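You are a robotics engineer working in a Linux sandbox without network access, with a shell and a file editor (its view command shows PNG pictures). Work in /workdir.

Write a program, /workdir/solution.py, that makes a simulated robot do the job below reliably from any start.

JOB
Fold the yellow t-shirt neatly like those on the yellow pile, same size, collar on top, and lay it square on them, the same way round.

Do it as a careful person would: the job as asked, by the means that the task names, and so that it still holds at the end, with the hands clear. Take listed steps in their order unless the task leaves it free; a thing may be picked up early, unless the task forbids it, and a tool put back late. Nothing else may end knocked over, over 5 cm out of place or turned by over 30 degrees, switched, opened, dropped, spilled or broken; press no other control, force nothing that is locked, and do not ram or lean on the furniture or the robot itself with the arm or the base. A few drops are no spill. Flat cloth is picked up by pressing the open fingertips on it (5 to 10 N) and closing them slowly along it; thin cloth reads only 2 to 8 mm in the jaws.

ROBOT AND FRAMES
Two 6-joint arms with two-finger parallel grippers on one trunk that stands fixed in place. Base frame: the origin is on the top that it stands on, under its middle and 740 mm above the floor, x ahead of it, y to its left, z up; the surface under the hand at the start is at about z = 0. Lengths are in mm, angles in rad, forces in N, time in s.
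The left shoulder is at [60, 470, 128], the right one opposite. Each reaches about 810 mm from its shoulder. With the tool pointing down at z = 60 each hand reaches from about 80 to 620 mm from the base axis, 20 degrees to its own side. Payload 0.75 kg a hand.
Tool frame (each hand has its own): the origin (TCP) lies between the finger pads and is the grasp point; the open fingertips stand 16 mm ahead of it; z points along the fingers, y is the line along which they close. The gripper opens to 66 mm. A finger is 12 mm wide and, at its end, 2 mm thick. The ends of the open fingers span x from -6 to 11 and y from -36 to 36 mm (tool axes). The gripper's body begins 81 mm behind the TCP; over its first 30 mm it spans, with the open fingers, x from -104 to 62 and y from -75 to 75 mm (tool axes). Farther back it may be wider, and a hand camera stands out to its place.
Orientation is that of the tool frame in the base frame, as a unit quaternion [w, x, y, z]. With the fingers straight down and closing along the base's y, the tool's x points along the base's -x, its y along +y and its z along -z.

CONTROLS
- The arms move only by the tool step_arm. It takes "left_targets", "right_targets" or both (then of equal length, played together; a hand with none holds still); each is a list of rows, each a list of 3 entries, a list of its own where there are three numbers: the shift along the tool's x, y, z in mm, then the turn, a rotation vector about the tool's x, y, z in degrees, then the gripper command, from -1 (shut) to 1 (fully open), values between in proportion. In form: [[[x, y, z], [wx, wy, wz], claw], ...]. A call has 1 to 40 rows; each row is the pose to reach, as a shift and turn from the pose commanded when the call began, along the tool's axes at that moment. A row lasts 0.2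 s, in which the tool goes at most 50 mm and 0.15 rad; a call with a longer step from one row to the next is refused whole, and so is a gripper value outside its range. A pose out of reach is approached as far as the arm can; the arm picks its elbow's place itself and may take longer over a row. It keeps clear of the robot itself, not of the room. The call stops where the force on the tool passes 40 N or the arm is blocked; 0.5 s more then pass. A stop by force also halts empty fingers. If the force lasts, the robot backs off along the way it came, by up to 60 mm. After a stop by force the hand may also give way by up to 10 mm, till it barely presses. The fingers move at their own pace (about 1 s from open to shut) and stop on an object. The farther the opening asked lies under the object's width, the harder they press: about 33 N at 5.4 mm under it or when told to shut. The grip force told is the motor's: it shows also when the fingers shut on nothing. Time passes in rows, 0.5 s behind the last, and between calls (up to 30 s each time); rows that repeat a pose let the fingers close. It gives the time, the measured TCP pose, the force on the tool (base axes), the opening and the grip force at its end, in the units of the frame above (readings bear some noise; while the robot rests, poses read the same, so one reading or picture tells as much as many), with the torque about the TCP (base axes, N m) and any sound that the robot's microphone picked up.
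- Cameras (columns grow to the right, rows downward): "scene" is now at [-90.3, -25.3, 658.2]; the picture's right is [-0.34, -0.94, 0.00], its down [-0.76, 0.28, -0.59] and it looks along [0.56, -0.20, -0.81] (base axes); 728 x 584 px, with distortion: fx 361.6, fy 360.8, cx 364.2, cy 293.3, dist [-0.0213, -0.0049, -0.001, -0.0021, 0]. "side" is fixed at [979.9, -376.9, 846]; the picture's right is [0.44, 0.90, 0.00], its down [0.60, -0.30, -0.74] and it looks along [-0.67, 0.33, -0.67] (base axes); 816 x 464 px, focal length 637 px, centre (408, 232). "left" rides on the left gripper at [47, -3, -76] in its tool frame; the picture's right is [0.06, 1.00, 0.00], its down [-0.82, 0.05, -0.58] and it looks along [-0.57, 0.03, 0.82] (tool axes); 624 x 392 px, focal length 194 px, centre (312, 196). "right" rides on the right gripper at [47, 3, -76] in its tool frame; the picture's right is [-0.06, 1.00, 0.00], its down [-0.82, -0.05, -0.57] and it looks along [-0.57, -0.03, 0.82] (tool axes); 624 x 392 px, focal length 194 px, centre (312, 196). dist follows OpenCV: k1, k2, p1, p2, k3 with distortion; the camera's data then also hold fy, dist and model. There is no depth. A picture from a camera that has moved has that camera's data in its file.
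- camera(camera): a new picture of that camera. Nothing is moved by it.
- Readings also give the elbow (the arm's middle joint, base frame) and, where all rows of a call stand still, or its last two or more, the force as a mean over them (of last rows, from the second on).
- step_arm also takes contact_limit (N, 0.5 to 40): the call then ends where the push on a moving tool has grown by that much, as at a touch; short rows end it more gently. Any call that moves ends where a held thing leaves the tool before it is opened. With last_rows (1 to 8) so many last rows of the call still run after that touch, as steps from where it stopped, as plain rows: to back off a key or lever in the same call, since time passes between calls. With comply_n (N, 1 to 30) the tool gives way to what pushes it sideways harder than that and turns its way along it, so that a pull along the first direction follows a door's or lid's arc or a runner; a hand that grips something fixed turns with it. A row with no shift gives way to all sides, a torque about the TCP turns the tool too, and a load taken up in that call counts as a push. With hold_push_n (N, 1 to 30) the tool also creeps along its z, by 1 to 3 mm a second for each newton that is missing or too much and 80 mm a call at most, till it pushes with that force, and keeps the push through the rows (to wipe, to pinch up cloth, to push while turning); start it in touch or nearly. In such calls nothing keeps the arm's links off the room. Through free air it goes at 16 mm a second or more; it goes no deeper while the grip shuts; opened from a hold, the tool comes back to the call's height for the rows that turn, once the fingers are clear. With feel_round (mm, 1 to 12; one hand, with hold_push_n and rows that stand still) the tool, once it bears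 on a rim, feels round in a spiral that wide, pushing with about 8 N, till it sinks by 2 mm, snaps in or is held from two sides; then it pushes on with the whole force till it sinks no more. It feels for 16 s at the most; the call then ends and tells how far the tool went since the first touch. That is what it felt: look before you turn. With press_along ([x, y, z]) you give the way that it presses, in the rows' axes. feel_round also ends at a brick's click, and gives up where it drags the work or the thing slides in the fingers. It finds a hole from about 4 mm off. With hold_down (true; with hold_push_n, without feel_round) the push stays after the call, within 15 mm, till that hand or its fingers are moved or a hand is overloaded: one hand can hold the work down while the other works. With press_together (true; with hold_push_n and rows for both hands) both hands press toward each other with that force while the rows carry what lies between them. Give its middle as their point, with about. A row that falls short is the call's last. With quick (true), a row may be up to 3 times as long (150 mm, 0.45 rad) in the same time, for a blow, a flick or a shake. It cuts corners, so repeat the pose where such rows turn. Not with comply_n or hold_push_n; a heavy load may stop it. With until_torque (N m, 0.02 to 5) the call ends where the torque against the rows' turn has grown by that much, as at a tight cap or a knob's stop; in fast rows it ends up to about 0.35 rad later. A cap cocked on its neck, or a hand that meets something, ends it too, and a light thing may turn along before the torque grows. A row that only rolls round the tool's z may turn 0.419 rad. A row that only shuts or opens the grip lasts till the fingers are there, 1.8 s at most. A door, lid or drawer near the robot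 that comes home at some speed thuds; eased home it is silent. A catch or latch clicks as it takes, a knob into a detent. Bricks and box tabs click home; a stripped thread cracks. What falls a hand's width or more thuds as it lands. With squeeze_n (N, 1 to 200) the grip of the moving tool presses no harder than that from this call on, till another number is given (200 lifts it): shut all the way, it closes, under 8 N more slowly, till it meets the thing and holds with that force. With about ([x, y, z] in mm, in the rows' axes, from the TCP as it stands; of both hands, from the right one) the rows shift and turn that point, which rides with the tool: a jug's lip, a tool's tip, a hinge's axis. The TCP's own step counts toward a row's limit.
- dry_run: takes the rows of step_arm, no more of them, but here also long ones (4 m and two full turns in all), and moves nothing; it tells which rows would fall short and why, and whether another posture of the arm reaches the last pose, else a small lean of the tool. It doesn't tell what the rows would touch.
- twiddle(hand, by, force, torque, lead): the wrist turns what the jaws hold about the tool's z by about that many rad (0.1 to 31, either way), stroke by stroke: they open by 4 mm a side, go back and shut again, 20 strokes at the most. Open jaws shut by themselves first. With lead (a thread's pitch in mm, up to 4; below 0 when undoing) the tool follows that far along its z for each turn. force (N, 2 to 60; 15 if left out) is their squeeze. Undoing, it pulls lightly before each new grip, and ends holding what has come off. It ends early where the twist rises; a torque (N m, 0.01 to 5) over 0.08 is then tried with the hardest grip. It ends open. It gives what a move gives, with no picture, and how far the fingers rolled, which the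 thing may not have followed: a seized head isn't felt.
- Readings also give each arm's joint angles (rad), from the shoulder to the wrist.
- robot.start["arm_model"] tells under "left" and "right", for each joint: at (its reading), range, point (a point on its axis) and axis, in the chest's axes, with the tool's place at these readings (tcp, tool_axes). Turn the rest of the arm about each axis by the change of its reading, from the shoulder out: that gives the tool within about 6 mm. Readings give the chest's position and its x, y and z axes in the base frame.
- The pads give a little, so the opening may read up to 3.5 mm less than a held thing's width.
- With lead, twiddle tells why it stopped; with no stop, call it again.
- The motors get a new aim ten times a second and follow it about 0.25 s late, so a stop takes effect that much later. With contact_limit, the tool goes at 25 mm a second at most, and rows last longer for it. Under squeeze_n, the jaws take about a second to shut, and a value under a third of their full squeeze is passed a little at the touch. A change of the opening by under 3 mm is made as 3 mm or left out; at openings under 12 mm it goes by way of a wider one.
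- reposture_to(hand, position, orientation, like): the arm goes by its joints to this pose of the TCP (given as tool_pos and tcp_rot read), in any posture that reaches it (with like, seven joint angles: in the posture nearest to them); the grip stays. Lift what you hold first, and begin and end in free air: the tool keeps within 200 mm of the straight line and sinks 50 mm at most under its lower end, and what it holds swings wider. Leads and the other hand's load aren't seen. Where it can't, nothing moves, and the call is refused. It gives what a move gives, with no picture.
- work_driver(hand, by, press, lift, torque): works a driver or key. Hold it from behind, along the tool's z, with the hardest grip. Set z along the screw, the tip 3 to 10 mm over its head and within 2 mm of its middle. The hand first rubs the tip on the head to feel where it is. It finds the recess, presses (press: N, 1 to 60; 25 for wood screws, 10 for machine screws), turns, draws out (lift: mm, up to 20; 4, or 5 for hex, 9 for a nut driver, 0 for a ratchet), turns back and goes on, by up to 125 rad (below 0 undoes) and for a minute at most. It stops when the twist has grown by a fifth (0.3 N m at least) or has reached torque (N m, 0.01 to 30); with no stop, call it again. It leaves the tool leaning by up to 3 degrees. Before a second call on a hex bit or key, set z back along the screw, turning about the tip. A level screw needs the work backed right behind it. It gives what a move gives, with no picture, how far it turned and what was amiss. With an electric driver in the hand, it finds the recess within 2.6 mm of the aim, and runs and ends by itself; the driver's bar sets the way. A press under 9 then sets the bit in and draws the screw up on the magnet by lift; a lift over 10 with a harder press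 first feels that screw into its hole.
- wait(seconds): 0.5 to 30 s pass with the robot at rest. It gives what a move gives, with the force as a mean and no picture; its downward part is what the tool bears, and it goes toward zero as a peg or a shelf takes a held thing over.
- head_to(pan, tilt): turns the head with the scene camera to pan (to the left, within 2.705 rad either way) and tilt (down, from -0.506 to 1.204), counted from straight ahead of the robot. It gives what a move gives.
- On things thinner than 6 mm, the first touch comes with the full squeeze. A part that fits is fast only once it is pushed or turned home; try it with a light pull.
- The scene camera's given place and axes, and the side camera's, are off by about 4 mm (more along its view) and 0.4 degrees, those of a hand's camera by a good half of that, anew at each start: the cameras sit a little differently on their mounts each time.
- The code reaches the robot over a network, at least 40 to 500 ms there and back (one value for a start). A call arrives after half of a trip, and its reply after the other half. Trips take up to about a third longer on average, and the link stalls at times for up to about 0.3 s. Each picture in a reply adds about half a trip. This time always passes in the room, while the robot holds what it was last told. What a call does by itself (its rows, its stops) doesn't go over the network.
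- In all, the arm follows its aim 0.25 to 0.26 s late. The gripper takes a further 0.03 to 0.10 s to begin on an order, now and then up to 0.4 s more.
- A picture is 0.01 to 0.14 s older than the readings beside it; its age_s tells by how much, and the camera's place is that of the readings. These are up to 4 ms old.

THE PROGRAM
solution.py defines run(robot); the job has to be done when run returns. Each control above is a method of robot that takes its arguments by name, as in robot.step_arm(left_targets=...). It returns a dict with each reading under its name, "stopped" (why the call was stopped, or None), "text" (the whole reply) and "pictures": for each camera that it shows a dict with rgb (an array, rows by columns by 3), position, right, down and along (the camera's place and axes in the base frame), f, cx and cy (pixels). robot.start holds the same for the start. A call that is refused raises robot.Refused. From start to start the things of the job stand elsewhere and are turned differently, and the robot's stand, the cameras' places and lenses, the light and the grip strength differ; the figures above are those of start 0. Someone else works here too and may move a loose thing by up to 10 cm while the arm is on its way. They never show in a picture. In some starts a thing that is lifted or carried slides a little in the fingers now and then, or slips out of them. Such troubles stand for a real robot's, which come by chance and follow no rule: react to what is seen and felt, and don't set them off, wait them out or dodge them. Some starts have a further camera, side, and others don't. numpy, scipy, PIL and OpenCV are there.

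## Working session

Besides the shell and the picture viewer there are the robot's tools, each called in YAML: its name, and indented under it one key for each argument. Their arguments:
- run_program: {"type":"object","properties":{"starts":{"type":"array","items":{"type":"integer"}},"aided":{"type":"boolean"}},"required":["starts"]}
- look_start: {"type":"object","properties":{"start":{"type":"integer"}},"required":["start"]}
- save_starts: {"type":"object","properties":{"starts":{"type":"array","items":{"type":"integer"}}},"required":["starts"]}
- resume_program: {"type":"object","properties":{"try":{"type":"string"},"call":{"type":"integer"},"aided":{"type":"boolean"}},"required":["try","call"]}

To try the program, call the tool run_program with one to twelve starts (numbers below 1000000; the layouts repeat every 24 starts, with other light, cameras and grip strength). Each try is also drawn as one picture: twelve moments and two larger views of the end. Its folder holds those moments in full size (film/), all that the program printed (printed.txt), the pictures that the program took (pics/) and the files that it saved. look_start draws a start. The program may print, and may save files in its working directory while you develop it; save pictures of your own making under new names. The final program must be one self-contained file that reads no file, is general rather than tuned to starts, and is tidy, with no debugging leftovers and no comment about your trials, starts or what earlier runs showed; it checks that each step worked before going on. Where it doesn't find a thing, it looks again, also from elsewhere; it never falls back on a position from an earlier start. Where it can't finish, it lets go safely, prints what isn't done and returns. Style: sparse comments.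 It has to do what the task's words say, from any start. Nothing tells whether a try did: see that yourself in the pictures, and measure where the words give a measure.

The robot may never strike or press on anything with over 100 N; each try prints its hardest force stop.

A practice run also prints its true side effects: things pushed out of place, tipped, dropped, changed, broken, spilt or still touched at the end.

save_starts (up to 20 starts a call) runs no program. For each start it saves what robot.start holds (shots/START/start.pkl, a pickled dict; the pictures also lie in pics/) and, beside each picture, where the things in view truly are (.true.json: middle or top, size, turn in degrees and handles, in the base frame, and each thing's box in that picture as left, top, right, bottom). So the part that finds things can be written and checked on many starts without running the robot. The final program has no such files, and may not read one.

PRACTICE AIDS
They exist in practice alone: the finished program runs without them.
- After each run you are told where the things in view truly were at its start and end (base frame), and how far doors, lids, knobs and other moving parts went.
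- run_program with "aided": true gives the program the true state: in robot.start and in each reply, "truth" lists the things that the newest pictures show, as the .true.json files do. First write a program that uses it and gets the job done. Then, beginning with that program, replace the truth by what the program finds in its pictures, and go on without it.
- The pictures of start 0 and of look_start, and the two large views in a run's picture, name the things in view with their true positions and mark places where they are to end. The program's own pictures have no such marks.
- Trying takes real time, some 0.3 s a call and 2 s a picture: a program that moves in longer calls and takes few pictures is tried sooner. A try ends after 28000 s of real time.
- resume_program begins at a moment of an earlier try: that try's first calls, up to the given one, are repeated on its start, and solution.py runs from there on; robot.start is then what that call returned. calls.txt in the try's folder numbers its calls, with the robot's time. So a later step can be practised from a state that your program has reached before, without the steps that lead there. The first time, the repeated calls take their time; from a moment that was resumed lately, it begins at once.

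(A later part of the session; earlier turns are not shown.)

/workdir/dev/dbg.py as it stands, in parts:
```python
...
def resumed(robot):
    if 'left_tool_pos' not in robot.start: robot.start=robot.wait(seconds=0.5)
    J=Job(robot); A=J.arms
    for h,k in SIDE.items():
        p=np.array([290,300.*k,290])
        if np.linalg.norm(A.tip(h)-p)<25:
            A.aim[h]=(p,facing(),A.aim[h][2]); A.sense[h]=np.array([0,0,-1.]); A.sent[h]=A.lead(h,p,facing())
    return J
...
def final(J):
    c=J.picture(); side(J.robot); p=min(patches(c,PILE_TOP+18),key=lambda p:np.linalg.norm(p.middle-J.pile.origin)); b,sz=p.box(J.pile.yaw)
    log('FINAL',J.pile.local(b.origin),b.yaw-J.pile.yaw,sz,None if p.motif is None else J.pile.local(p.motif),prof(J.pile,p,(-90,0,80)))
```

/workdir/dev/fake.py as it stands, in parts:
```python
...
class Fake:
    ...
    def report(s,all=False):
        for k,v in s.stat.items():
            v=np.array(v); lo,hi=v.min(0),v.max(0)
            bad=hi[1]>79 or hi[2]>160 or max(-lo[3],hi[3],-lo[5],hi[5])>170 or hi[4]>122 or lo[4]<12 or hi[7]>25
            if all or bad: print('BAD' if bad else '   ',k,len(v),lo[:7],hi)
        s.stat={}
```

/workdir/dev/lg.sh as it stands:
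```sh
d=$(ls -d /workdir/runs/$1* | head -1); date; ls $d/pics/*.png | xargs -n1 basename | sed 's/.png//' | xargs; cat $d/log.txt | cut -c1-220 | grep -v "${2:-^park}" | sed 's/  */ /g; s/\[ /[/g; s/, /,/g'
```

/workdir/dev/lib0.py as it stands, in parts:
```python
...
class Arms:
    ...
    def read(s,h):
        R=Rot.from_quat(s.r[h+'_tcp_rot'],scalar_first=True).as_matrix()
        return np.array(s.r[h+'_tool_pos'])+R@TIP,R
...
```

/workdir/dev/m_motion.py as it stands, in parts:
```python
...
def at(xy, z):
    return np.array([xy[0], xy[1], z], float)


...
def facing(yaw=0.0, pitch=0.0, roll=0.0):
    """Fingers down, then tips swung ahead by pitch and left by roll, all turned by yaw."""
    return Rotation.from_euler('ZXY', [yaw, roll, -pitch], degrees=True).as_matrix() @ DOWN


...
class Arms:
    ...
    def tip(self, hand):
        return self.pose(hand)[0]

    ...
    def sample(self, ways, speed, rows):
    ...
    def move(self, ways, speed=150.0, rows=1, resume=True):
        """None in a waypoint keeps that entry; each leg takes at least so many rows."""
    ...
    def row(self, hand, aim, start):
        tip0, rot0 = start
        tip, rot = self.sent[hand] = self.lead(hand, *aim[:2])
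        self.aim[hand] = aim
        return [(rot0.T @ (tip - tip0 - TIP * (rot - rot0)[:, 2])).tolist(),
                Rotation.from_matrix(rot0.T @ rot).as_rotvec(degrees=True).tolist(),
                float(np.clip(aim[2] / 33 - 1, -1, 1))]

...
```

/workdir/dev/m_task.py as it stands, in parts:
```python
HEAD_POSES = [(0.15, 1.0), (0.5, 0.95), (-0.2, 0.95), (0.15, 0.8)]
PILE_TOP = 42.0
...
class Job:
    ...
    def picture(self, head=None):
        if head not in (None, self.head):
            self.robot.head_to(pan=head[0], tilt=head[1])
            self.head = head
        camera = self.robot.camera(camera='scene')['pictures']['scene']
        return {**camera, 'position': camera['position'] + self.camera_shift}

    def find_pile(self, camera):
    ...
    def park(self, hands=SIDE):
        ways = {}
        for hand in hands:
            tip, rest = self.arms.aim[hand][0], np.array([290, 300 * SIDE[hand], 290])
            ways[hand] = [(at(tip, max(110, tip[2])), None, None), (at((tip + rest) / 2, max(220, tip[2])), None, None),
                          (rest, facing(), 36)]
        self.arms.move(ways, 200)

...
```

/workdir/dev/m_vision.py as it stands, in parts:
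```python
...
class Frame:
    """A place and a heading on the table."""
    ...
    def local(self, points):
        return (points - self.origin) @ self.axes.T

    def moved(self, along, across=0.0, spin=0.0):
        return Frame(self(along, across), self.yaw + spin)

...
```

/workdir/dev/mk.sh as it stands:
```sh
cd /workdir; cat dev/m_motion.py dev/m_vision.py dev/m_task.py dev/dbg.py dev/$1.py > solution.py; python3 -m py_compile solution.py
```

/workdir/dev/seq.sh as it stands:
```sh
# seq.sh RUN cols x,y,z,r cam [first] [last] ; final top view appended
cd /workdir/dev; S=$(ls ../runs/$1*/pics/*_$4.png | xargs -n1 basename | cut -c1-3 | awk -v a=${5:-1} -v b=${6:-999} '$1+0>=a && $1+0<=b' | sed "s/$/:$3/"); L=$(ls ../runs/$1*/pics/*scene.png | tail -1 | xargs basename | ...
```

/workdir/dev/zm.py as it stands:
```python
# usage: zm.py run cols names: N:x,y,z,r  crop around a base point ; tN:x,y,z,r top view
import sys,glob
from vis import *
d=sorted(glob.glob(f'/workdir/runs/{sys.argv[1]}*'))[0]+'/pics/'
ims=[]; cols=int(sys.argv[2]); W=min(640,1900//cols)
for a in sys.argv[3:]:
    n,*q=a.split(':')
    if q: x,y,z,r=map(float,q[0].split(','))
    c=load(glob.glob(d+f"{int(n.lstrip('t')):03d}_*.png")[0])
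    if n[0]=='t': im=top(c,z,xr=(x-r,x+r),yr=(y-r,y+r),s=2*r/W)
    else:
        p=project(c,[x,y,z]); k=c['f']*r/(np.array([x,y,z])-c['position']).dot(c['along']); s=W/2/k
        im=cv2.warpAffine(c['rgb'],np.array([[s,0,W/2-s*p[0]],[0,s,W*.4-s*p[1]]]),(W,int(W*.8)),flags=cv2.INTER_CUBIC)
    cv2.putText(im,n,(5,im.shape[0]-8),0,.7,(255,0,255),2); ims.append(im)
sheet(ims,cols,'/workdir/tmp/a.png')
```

```bash
cd /workdir/dev; bash lg.sh 021 | cut -c1-190; ls ../runs/021_start4/pics/*.png | xargs -n1 basename | xargs;  bash seq.sh 021 5 283,245,70,170 side
```

```text
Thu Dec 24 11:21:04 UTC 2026
112_scene 114_side 115_scene 117_side 118_scene 120_side 121_scene 123_side 124_scene 126_side 127_scene 129_side 130_scene 132_side 133_scene 135_scene 136_side 138_side 140_side 142_side 1
pile <[280. 263.7] -8.5> <[269.5 255.3] -9.5> [207.5 186.1] 144.0
clamp [8.8 20.4]
lay t133.7 w293 | l [329 -174 190] e[0 2 17] F[13 -20 1] op 8.1 18 
 T [[336,-137,149],[363,-130,137],[337,-153,219],[337,-192,122],[360,-111,156]] 251.0
lay t137.2 w335 | l [275 168 190] e[0 2 10] F[12 -13 2] op 8.1 18 
 T [[329,206,165],[345,195,143],[288,167,216],[268,184,113],[366,166,174]] 261.0
lay t139.1 w353 | l [284 233 107] e[1 -1 11] F[12 -11 0] op 8.1 19 
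 T [[348,253,80],[354,222,50],[298,227,133],[269,223,43],[374,206,88]] 179.0
lay t140.4 w368 | l [290 273 72] e[1 0 10] F[12 -8 0] op 8.1 18 
 T [[355,280,43],[356,228,51],[305,269,97],[267,226,43],[382,241,56]] 143.0
lay t143.2 w395 | l [292 283 58] e[0 -1 10] F[2 -1 5] op 8.1 17 
 T [[356,281,43],[356,234,51],[312,292,75],[268,226,43],[383,248,47]] 101.0
lay t144.6 w410 | l [292 283 70] e[-2 -2 5] F[4 0 -8] op 44.1 0 
 T [[356,281,43],[356,231,51],[312,291,74],[268,225,43],[383,244,45]] 103.0
lay t149.7 w435 | l [456 369 142] e[-2 2 7] F[0 0 -7] op 44.1 0 
 T [[356,280,43],[357,225,50],[315,290,74],[268,225,43],[384,237,43]] 99.0
FINAL [-10.3 -4.8] -5.5 [213.3 209.7] [-15. 14.5] ([(-90,-103,68),(0,-112,110),(80,-94,86)],'u',[(-70,-122,102),(0,-120,92),(70,-104,101)])
pat t154.5 w444 | l [255 267 107] e[-1 3 12] F[0 0 7] op 66.1 0 
pat t156.3 w453 | l [255 267 44] e[-1 -1 12] F[1 -1 8] op 66.1 0 
pat t157.7 w466 | l [255 267 107] e[-2 -2 8] F[2 -1 -9] op 66.1 0 
FINAL [-11.2 -8. ] -1.5 [214.3 201. ] [-19.4 6.2] ([(-90,-103,70),(0,-112,97),(80,-94,85)],'u',[(-70,-122,104),(0,-120,92),(70,-104,97)])
pat t161.6 w474 | l [206 275 107] e[0 1 15] F[0 1 6] op 66.1 0 
pat t163.4 w480 | l [206 275 44] e[-1 0 11] F[-1 -1 8] op 66.1 0 
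pat t164.9 w488 | l [206 275 107] e[0 0 8] F[2 -1 -8] op 66.1 0 
pat t166.3 w491 | l [315 259 107] e[0 2 14] F[-9 6 -4] op 66.1 0 
pat t168.1 w498 | l [315 259 44] e[2 0 14] F[2 0 8] op 65.8 0 
 T [[356,280,43],[357,224,49],[315,289,50],[269,225,43],[386,235,43]] 91.0
pat t169.6 w509 | l [315 259 107] e[0 2 10] F[1 0 -8] op 66.1 0 
 T [[356,280,43],[357,224,49],[314,290,64],[268,225,43],[386,235,43]] 94.0
FINAL [-10.5 -8.5] -6.0 [213.7 202. ] [-20.2 6.3] ([(-90,-103,70),(0,-113,100),(80,-94,81)],'u',[(-70,-122,104),(0,-120,94),(70,-104,95)])
112_scene.png 114_side.png 115_scene.png 117_side.png 118_scene.png 120_side.png 121_scene.png 123_side.png 124_scene.png 126_side.png 127_scene.png 129_side.png 130_scene.png 132_side.png 133_scene.png 135_scene.png 136_side.png 138_side.png 140_side.png 142_side.png 144_scene.png 145_side.png 147_side.png 149_side.png 151_side.png 153_side.png 156_side.png 158_side.png 160_scene.png 161_side.png
```

View /workdir/tmp/a.png

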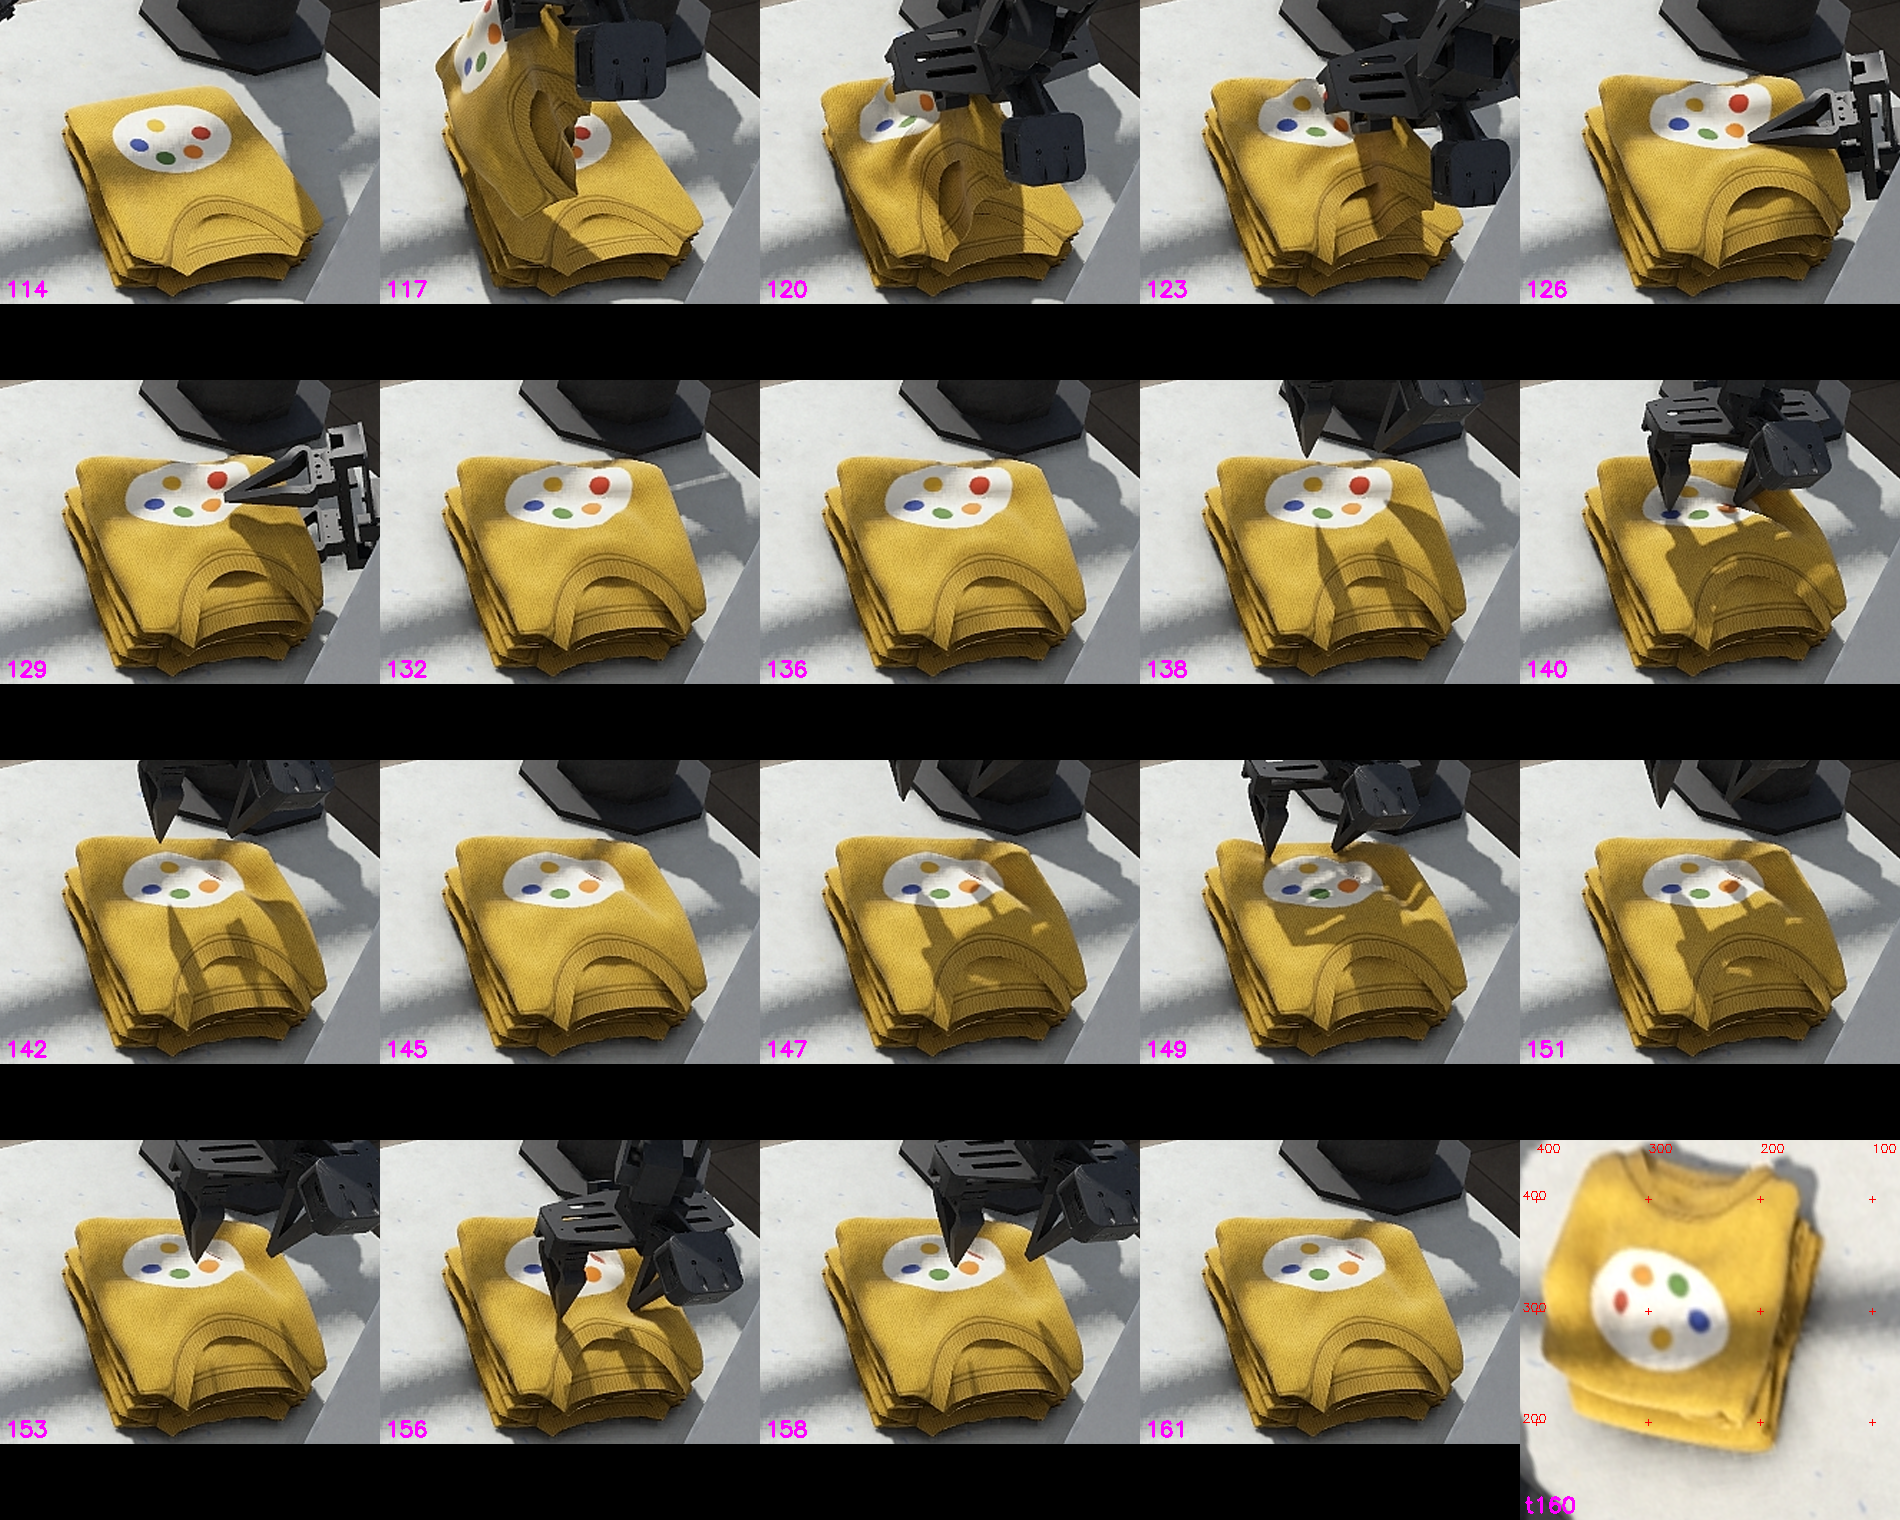

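```bash
cd /workdir/dev; python3 zm.py 021 4 115:329,-174,170,170 118:275,190,150,170 121:283,245,80,170 124:283,255,70,170 127:283,255,70,170 130:283,255,70,170 135:283,255,70,170 t135:283,255,62,170
```

```text
(no output)
```

View /workdir/tmp/a.png

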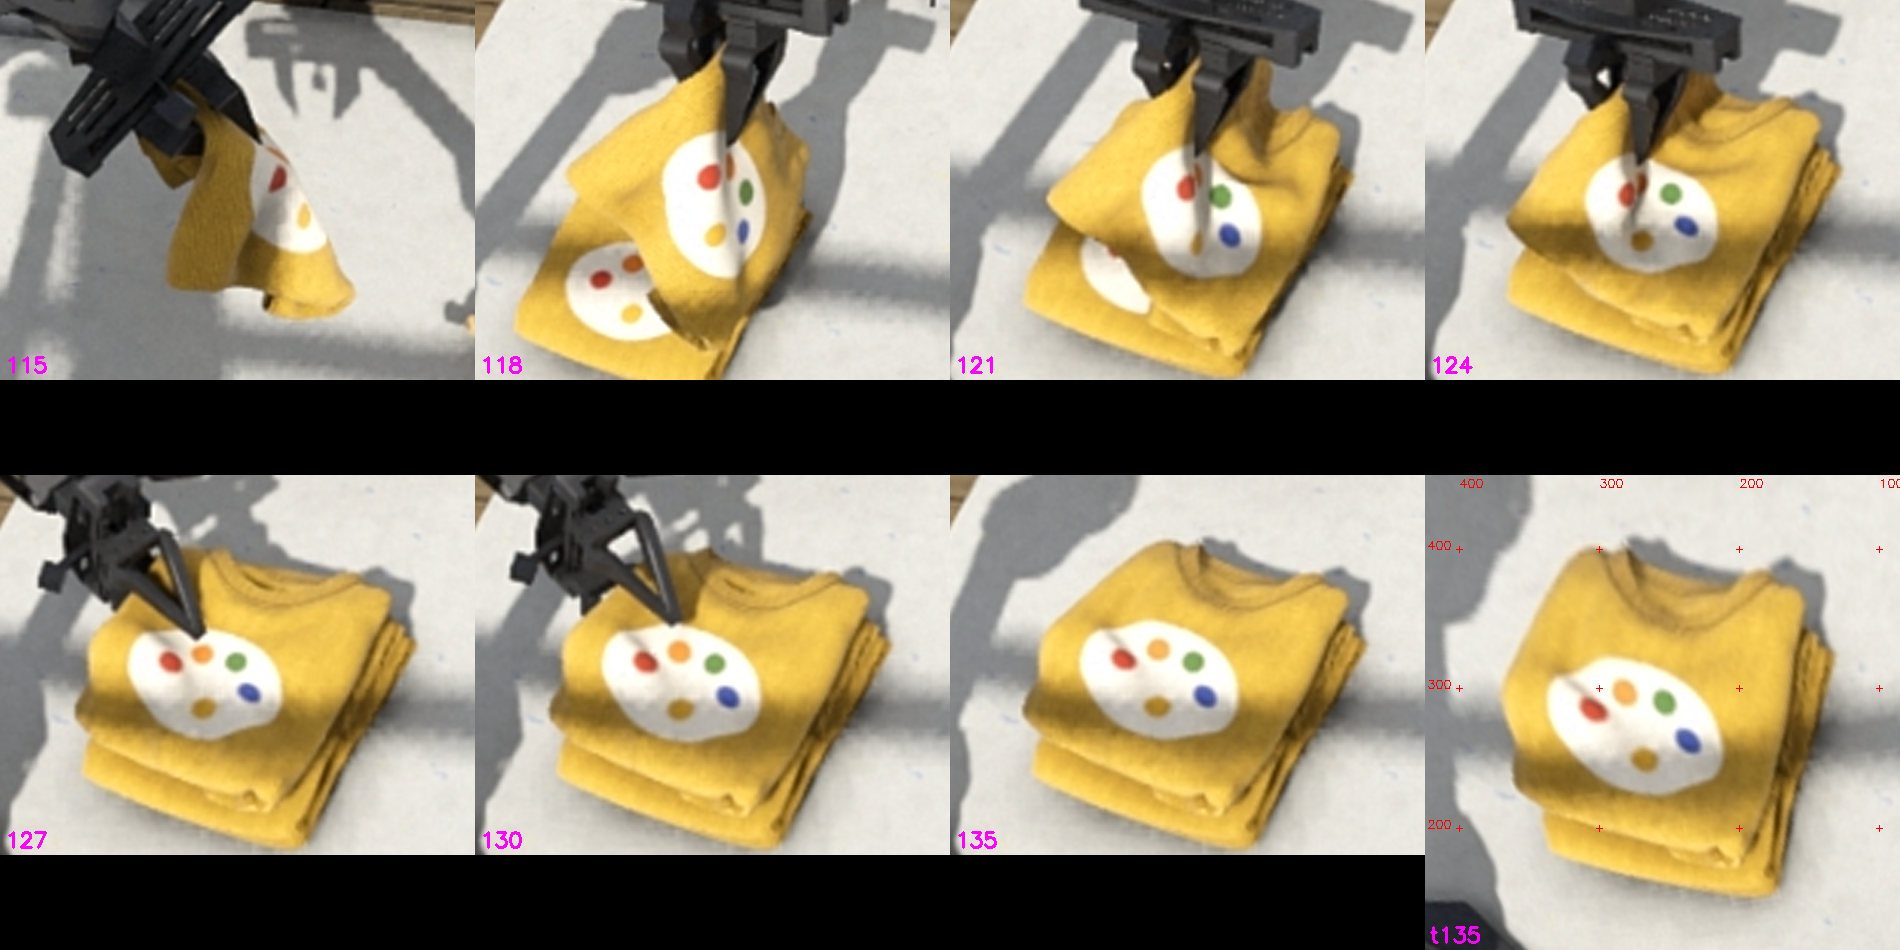

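```bash
cd /workdir/dev; cat > h4base.py <<'E'
def setup(robot):
    J=resumed(robot); J.camera_shift[:2]=-7,5; J.find_pile(J.picture(HEAD_POSES[0])); A=J.arms
    b=Frame((306.1,-124),16.2); way=b.moved(6,85-76*np.cos(np.radians(25)),65); rot=facing(way.yaw-90,0,-57); up=rot[:,1]*np.sign(rot[2,1])
    A.aim['left']=(at(way(-4),-10.2)+34*up,rot,66); A.sense['left']=np.array([-1,1,-1.])
    for aim in A.sample({'left':[(at(way.origin,12.8),rot,0)]},50,6)[0]['left']: A.row('left',aim,A.sent['left'])
    start=Frame(A.tip('left')[:2],b.yaw); clamp=b.local(start.origin)
    def lay(*pts,speed=100,gap=0,base=J.pile.moved(*clamp)):
        A.move({'left':[(at(base(u,v),PILE_TOP+h),facing(base.yaw+(r[0] if r else 0),-s,-t),gap) for u,v,h,t,s,*r in pts]},speed)
    lay((0,-30,13,40,25),(0,-75,148,5,25),base=start)
    CAMS.update(lay=['side','scene'])
    return J,lay
E
cat > h4.py <<'E'
def run(robot):
    J,lay=setup(robot)
    lay((-35,-125,148,0,25),speed=130)
    lay((-35,-105,100,-5,25))
    lay((-25,-58,65,-5,25))
    lay((-5,-10,28,0,25))
    lay((0,0,14,65,25))
    lay((0,-30,60,40,25),(0,-90,150,5,25),(-70,-115,160,0,0))
    lay((-65,-105,110,-5,0))
    lay((-35,-58,68,-5,5))
    lay((-5,-10,28,0,20))
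    lay((0,0,14,65,25))
E
cat h4base.py h4.py > h4x.py; bash mk.sh h4x
cat > two.sh <<'E'
# two.sh RUN cols x,y,z,r : scene crops then side crops
cd /workdir/dev; f(){ ls ../runs/$1*/pics/*_$2.png | xargs -n1 basename | cut -c1-3 | awk -v a=${4:-1} '$1+0>=a' | sed "s/$/:$3/"; }
python3 zm.py $1 $2 $(f $1 scene $3 $4) $(f $1 side $3 $4)
E
```

```text
(no output)
```

resume_program:
  try: "020_start4"
  call: 86
  aided: true

```text
start 4: the program ran to its end; ended at 155 s after 33 calls; force stops 0; side effects: tee is still touched; picture: runs/022_start4/film.png
truly, at the start (base frame, mm): yellow t-shirt middle [409.0, -70.0, 2.0], its own corners (two of the hem, then the upper outer ends) [[181.0, 100.0, 2.0], [175.0, -232.0, 2.0], [519.0, -324.0, 3.0], [528.0, 180.0, 3.0]], the middle of its top edge [612.0, -74.0, 2.0], 100% lying open; folded yellow t-shirt middle [283.0, 255.0, 31.0], turned -99.0 degrees; folded yellow t-shirt middle [291.0, 241.0, 10.0], turned -102.0 degrees; wooden chest middle [324.0, -455.0, 39.0], turned -90.0 degrees; wooden foot middle [239.0, -510.0, 17.0], turned -90.0 degrees
truly, at the end (base frame, mm): yellow t-shirt middle [268.0, 269.0, 59.0], its own corners (two of the hem, then the upper outer ends) [[350.0, 269.0, 43.0], [321.0, 232.0, 51.0], [307.0, 297.0, 66.0], [251.0, 234.0, 43.0]], the middle of its top edge [369.0, 244.0, 49.0], 23% lying open; folded yellow t-shirt middle [283.0, 255.0, 31.0], turned -99.0 degrees; folded yellow t-shirt middle [291.0, 241.0, 10.0], turned -102.0 degrees; wooden chest middle [324.0, -455.0, 39.0], turned -90.0 degrees; wooden foot middle [239.0, -510.0, 17.0], turned -90.0 degrees; wooden pelvis middle [325.0, -560.0, 27.0], turned -90.0 degrees; wooden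 foot middle [239.0, -570.0, 17.0], turned -90.0 degrees
```

```bash
cd /workdir/dev; bash lg.sh 022 | cut -c1-190; bash two.sh 022 5 275,240,80,160 113
```

```text
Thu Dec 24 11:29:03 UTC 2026
112_scene 115_side 116_scene 118_side 119_scene 121_side 122_scene 124_side 125_scene 127_side 128_scene 130_side 131_scene 133_side 134_scene 136_side 137_scene 139_side 140_scene 142_side 
pile <[280.1 264.4] -7.5> <[269.5 254.9] -8.5> [207.6 186.1] 144.0
lay t133.8 w88 | l [330 -174 190] e[1 3 6] F[16 -24 3] op 8.1 18 
 T [[338,-136,138],[364,-130,125],[338,-152,208],[339,-191,110],[364,-110,145]] 240.0
lay t137.2 w117 | l [240 164 190] e[-1 3 3] F[11 -12 2] op 8.1 18 
 T [[293,203,158],[309,192,135],[252,164,208],[232,181,105],[330,165,165]] 254.0
lay t138.5 w132 | l [243 184 142] e[-2 3 10] F[1 -1 6] op 8.1 19 
 T [[300,218,116],[314,204,93],[254,183,167],[232,201,64],[332,172,122]] 213.0
lay t139.8 w149 | l [259 229 107] e[-2 3 5] F[12 -11 0] op 8.1 18 
 T [[321,248,71],[317,217,49],[270,228,126],[233,216,43],[344,200,80]] 173.0
lay t141.4 w167 | l [285 274 70] e[-4 3 6] F[6 -5 4] op 8.1 18 
 T [[342,256,43],[327,220,46],[295,273,90],[242,227,43],[365,225,54]] 136.0
lay t144.1 w199 | l [291 284 56] e[-2 3 4] F[1 -1 5] op 8.1 18 
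 T [[352,253,43],[337,224,46],[310,297,66],[248,227,43],[370,244,48]] 90.0
lay t147.6 w237 | l [207 179 202] e[-5 6 4] F[7 -12 5] op 8.1 18 
 T [[262,219,191],[283,206,168],[207,182,225],[212,193,118],[293,176,210]] 276.0
lay t148.9 w251 | l [213 188 152] e[-4 7 4] F[0 0 6] op 8.1 18 
 T [[273,223,144],[288,217,117],[213,191,174],[220,204,69],[298,175,159]] 226.0
lay t150.5 w269 | l [249 231 110] e[-3 7 5] F[1 -2 5] op 7.8 18 
 T [[316,251,96],[304,227,53],[253,234,133],[235,221,43],[333,210,109]] 181.0
lay t152.0 w288 | l [285 274 70] e[-2 5 6] F[-11 6 -2] op 8.1 18 
 T [[348,270,43],[315,230,51],[296,276,91],[249,235,42],[364,233,54]] 137.0
lay t154.7 w325 | l [291 284 56] e[-4 4 3] F[-8 -1 4] op 8.1 18 
 T [[350,269,43],[321,232,51],[307,297,66],[251,234,43],[369,244,49]] 95.0
```

View /workdir/tmp/a.png

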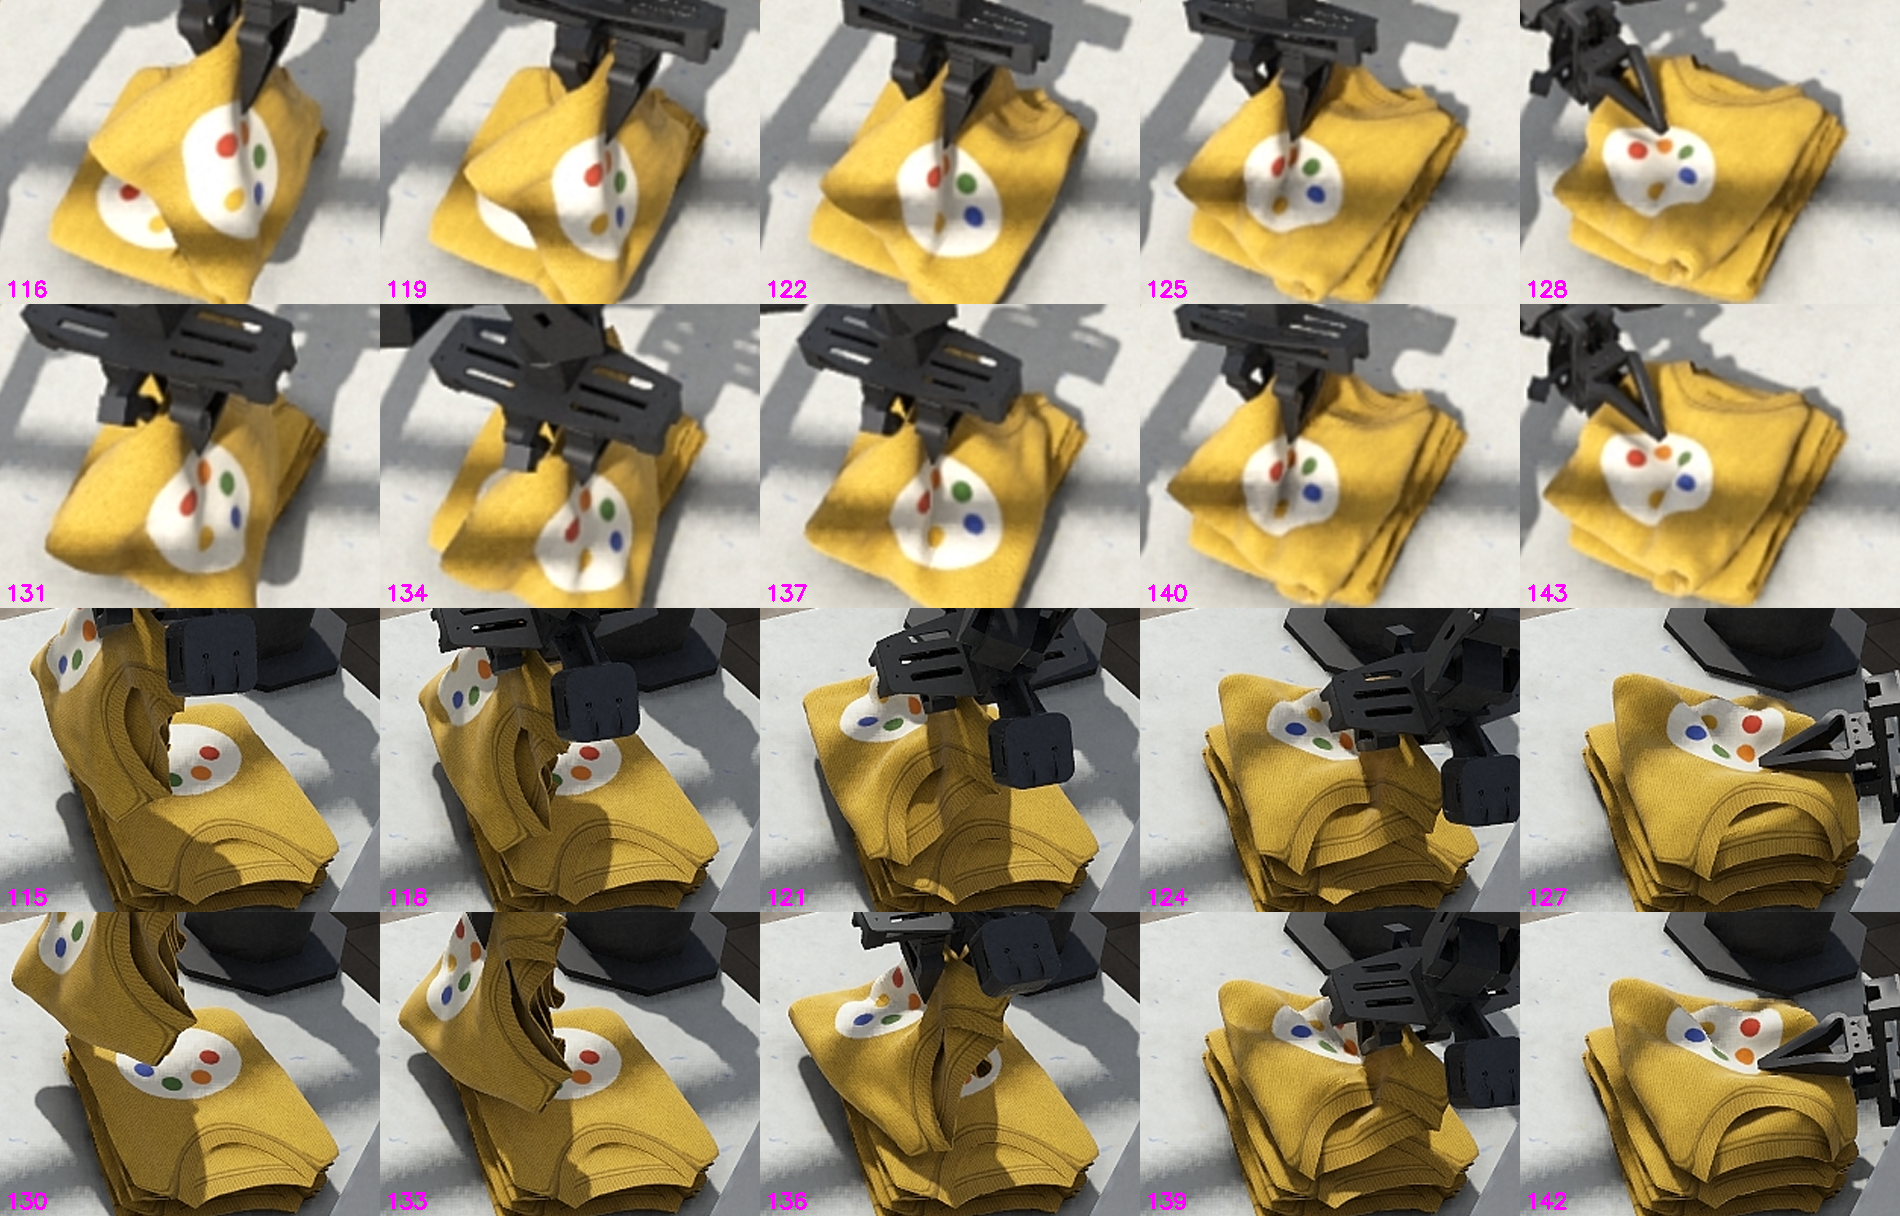

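```bash
cd /workdir/dev; cat > h4.py <<'E'
def run(robot):
    J,lay=setup(robot)
    lay((-8,-120,148,0,25),(-8,-115,125,-20,25),speed=130)
    lay((-8,-90,90,-25,25))
    lay((-5,-78,58,-38,25))
    lay((-3,-55,40,-40,25))
    lay((0,-28,28,-35,25))
    lay((0,-10,20,0,25),(0,0,14,65,25))
E
cat h4base.py h4.py > h4x.py; bash mk.sh h4x
```

```text
(no output)
```

resume_program:
  try: "020_start4"
  call: 86
  aided: true

```text
start 4: the program ran to its end; ended at 146 s after 21 calls; force stops 0; side effects: tee is still touched; picture: runs/023_start4/film.png
truly, at the start (base frame, mm): yellow t-shirt middle [409.0, -70.0, 2.0], its own corners (two of the hem, then the upper outer ends) [[181.0, 100.0, 2.0], [175.0, -232.0, 2.0], [519.0, -324.0, 3.0], [528.0, 180.0, 3.0]], the middle of its top edge [612.0, -74.0, 2.0], 100% lying open; folded yellow t-shirt middle [283.0, 255.0, 31.0], turned -99.0 degrees; folded yellow t-shirt middle [291.0, 241.0, 10.0], turned -102.0 degrees; wooden chest middle [324.0, -455.0, 39.0], turned -90.0 degrees; wooden foot middle [239.0, -510.0, 17.0], turned -90.0 degrees
truly, at the end (base frame, mm): yellow t-shirt middle [274.0, 266.0, 59.0], its own corners (two of the hem, then the upper outer ends) [[355.0, 263.0, 43.0], [354.0, 216.0, 52.0], [309.0, 297.0, 68.0], [262.0, 237.0, 45.0]], the middle of its top edge [374.0, 248.0, 47.0], 23% lying open; folded yellow t-shirt middle [283.0, 255.0, 31.0], turned -99.0 degrees; folded yellow t-shirt middle [291.0, 241.0, 10.0], turned -102.0 degrees; wooden chest middle [324.0, -455.0, 39.0], turned -90.0 degrees; wooden foot middle [239.0, -510.0, 17.0], turned -90.0 degrees; wooden pelvis middle [325.0, -560.0, 27.0], turned -90.0 degrees; wooden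 foot middle [239.0, -570.0, 17.0], turned -90.0 degrees
```

```bash
cd /workdir/dev; bash lg.sh 023 | cut -c1-190; bash two.sh 023 6 275,240,80,150 113
```

```text
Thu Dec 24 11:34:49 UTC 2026
112_scene 116_side 117_scene 119_side 120_scene 122_side 123_scene 125_side 126_scene 128_side 129_scene 131_side 132_scene
pile <[280.1 264.4] -7.5> <[269.5 254.9] -8.5> [207.6 186.1] 144.0
lay t133.7 w83 | l [330 -174 190] e[0 4 4] F[14 -21 1] op 8.1 18 
 T [[336,-134,136],[364,-129,122],[338,-152,205],[336,-191,109],[363,-109,142]] 238.0
lay t137.6 w120 | l [268 171 167] e[-2 4 4] F[-10 15 -6] op 8.1 18 
 T [[333,200,139],[346,189,115],[279,167,184],[258,201,88],[355,146,136]] 231.0
lay t139.1 w134 | l [272 195 132] e[-3 2 6] F[1 -3 6] op 8.1 19 
 T [[337,214,102],[345,182,68],[281,189,150],[260,227,56],[353,164,98]] 195.0
lay t140.2 w148 | l [276 207 100] e[-3 3 4] F[-9 14 -2] op 8.1 18 
 T [[343,230,72],[343,183,52],[285,199,114],[261,234,45],[356,179,59]] 157.0
lay t141.3 w160 | l [281 229 82] e[-3 3 3] F[7 -9 2] op 8.1 18 
 T [[348,254,54],[347,199,52],[289,222,94],[260,235,45],[364,196,50]] 137.0
lay t142.5 w175 | l [288 256 70] e[-4 4 5] F[10 -13 -2] op 8.1 18 
 T [[351,262,43],[351,210,52],[296,249,84],[261,236,43],[371,221,43]] 127.0
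lay t146.2 w211 | l [291 284 56] e[-3 3 5] F[2 -1 4] op 7.8 18 
 T [[355,263,43],[354,216,52],[309,297,68],[262,237,45],[374,248,47]] 95.0
```

View /workdir/tmp/a.png

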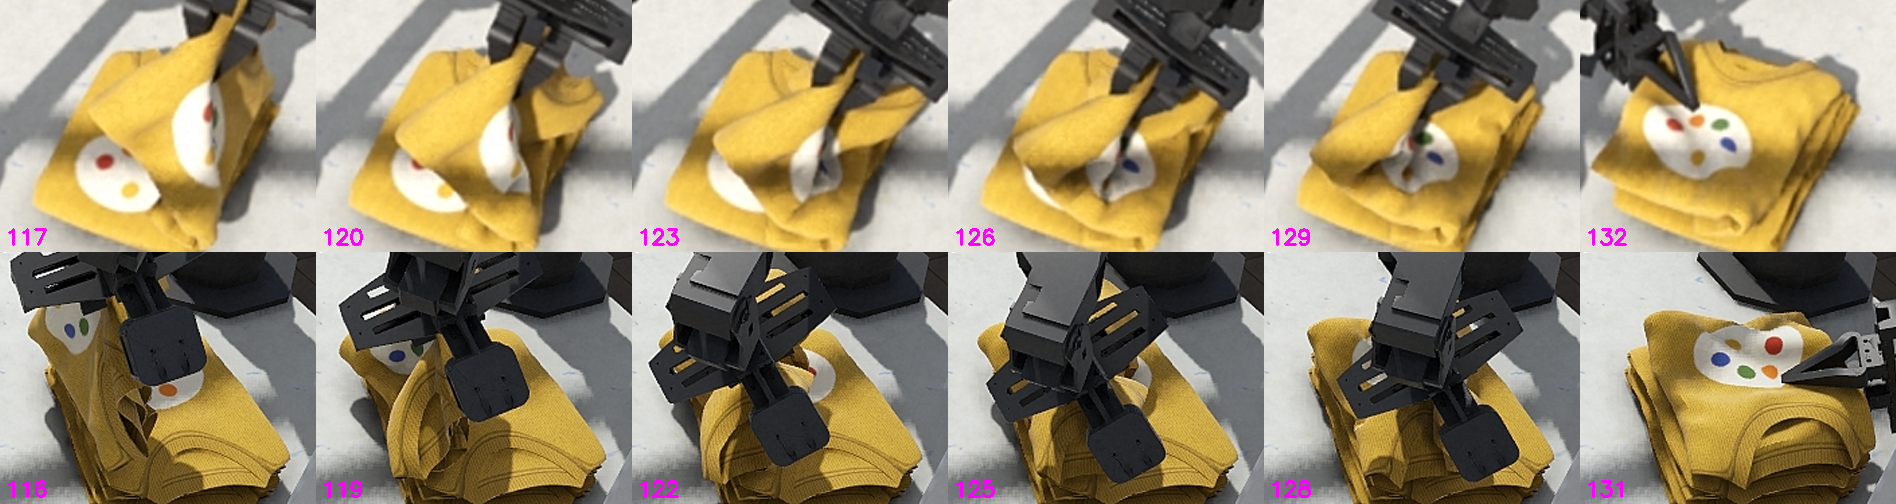

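```bash
cd /workdir/dev; cat > h4.py <<'E'
def run(robot):
    J,lay=setup(robot)
    lay((70,-150,165,-20,25,-40),(130,-115,175,-100,25,-68),speed=130)
    lay((60,-125,160,-35,25,-30),(0,-130,148,-15,25))
    lay((0,-100,100,-10,25))
    lay((0,-58,62,-10,25))
    lay((0,-14,28,-5,25))
    lay((0,0,14,65,25))
E
cat > k2.py <<'E'
exec(open('fake.py').read())
log=prof=lambda *a:0; CAMS={}
def resumed(R):
    J=Job(R); J.park(); J.pile=Frame((280,264),-8); J.find_pile=lambda c:1
    J.arms.move({'left':[(np.array([307,-107,13.]),facing(-9,0,-57),0)]}); R.report(); return J
exec(open('h4base.py').read()+open('h4.py').read())
R=Fake(4); run(R); R.report(1)
E
python3 k2.py
```

```text
    ('lay', 'left') 75 [-71.  21.  38. -71.  37. -71. 344.] [ -6.  63. 111.  89. 121.  48. 573.  16.   1.]
```

```bash
cd /workdir/dev; cat h4base.py h4.py > h4x.py; bash mk.sh h4x
```

```text
(no output)
```

resume_program:
  try: "020_start4"
  call: 86
  aided: true

```text
start 4: the program ran to its end; ended at 151 s after 21 calls; force stops 0; side effects: tee is still touched; picture: runs/024_start4/film.png
truly, at the start (base frame, mm): yellow t-shirt middle [409.0, -70.0, 2.0], its own corners (two of the hem, then the upper outer ends) [[181.0, 100.0, 2.0], [175.0, -232.0, 2.0], [519.0, -324.0, 3.0], [528.0, 180.0, 3.0]], the middle of its top edge [612.0, -74.0, 2.0], 100% lying open; folded yellow t-shirt middle [283.0, 255.0, 31.0], turned -99.0 degrees; folded yellow t-shirt middle [291.0, 241.0, 10.0], turned -102.0 degrees; wooden chest middle [324.0, -455.0, 39.0], turned -90.0 degrees; wooden foot middle [239.0, -510.0, 17.0], turned -90.0 degrees
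truly, at the end (base frame, mm): yellow t-shirt middle [273.0, 262.0, 60.0], its own corners (two of the hem, then the upper outer ends) [[352.0, 254.0, 43.0], [349.0, 191.0, 43.0], [308.0, 295.0, 68.0], [270.0, 232.0, 42.0]], the middle of its top edge [379.0, 249.0, 48.0], 24% lying open; folded yellow t-shirt middle [283.0, 255.0, 31.0], turned -99.0 degrees; folded yellow t-shirt middle [291.0, 241.0, 10.0], turned -102.0 degrees; wooden chest middle [324.0, -455.0, 39.0], turned -90.0 degrees; wooden foot middle [239.0, -510.0, 17.0], turned -90.0 degrees; wooden pelvis middle [325.0, -560.0, 27.0], turned -90.0 degrees; wooden foot middle [239.0, -570.0, 17.0], turned -90.0 degrees
```

```bash
cd /workdir/dev; bash lg.sh 024 | cut -c1-190; bash two.sh 024 6 300,210,110,190 113
```

```text
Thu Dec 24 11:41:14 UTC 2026
112_scene 116_side 117_scene 119_side 120_scene 122_side 123_scene 125_side 126_scene 128_side 129_scene 131_side 132_scene
pile <[280.1 264.4] -7.5> <[269.5 254.9] -8.5> [207.6 186.1] 144.0
lay t133.8 w82 | l [330 -174 190] e[0 4 3] F[12 -18 -1] op 8.1 18 
 T [[335,-134,136],[358,-129,121],[337,-152,205],[340,-188,107],[358,-108,142]] 237.0
lay t139.8 w140 | l [405 153 217] e[-3 6 5] F[1 -1 4] op 8.1 18 
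 T [[457,114,191],[422,108,139],[394,145,216],[462,189,179],[407,103,140]] 237.0
lay t143.9 w178 | l [274 155 190] e[0 6 3] F[14 -18 5] op 7.8 18 
 T [[341,167,150],[350,146,112],[286,155,205],[269,193,108],[360,122,159]] 251.0
lay t145.3 w193 | l [278 184 142] e[-1 6 3] F[13 -14 2] op 7.8 18 
 T [[344,194,102],[349,176,61],[289,185,158],[273,220,60],[363,151,114]] 205.0
lay t146.6 w209 | l [284 226 104] e[-4 4 2] F[12 -12 0] op 7.8 18 
 T [[346,231,61],[350,182,49],[292,225,118],[271,229,43],[367,192,75]] 166.0
lay t147.9 w227 | l [290 270 70] e[-5 4 2] F[12 -9 -2] op 7.8 18 
 T [[351,254,43],[349,191,43],[298,269,83],[270,232,42],[378,236,52]] 132.0
lay t150.7 w261 | l [291 284 56] e[-2 3 5] F[2 -1 5] op 7.8 17 
 T [[352,254,43],[349,191,43],[308,295,68],[270,232,42],[379,248,48]] 90.0
```

View /workdir/tmp/a.png

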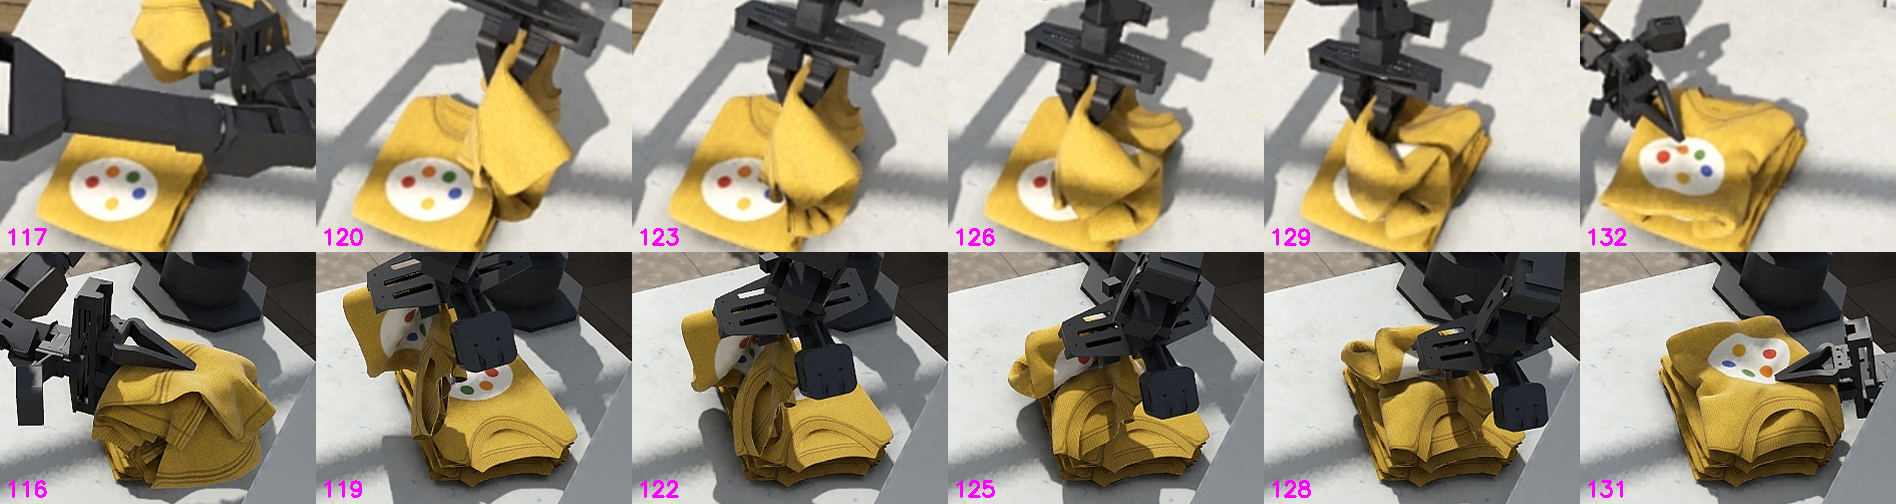

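```bash
cd /workdir/dev
cat > h5base.py <<'E'
def setup(robot,u,depth,skew):
    J=resumed(robot); J.camera_shift[:2]=-7,5; A=arms=J.arms; J.head=HEAD_POSES[0]; J.pile=Frame((280,264),-8.5)
    b=Frame((306.1,-124),16.2); way=b.moved(u,85-depth*np.cos(np.radians(skew)),90-skew); rot=facing(way.yaw-90,0,-57); up=rot[:,1]*np.sign(rot[2,1])
    lf=lambda out,h:(at(way(out),h)+34*up,rot,66)
    r0=facing(16.2-25,0,-57); p0=at(b.moved(6,85-76*np.cos(np.radians(25)),65)(98),10)+34*r0[:,1]*np.sign(r0[2,1])
    for h,p,r in ('left',p0,r0),('right',at(b(0,-55),2),facing(106.2,25)):
        A.aim[h]=(p+[0,0,100],r,66 if h=='left' else 62)
        for aim in A.sample({h:[(p,r,None)]},180,1)[0][h]: A.row(h,aim,A.sent[h])
    arms.move({'left':[lf(depth+22,10),lf(depth+18,-4)]},60)
    arms.move({'left':[lf(depth+10,-8),lf(depth,-10),lf(-4,-10)]},40)
    arms.move({'left':[(at(way.origin,13),rot,0)]},50,rows=6)
    J.park(['right'])
    start=Frame(A.tip('left')[:2],b.yaw); clamp=b.local(start.origin); log('clamp',clamp)
    def lay(*pts,speed=100,gap=0,base=J.pile.moved(*clamp)):
        A.move({'left':[(at(base(u,v),PILE_TOP+h),facing(base.yaw+(r[0] if r else 0),-s,-t),gap) for u,v,h,t,s,*r in pts]},speed)
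    lay((0,-30,13,40,skew),(0,-85,160,5,skew),base=start)
    CAMS.update(lay=['side','scene'])
    return J,lay
E
cat > h5.py <<'E'
def run(robot):
    J,lay=setup(robot,-8,52,0)
    lay((0,-135,160,0,0),speed=130)
    lay((0,-108,112,-5,0))
    lay((0,-58,70,-5,0))
    lay((0,-12,30,0,0))
    lay((0,0,18,45,0))
    lay((0,0,30,45,0),gap=40)
    lay((0,50,40,45,0),(0,80,60,45,0),gap=40,speed=70)
    J.park(['left']); final(J)
E
cat h5base.py h5.py > h4x.py; bash mk.sh h4x
```

```text
(no output)
```

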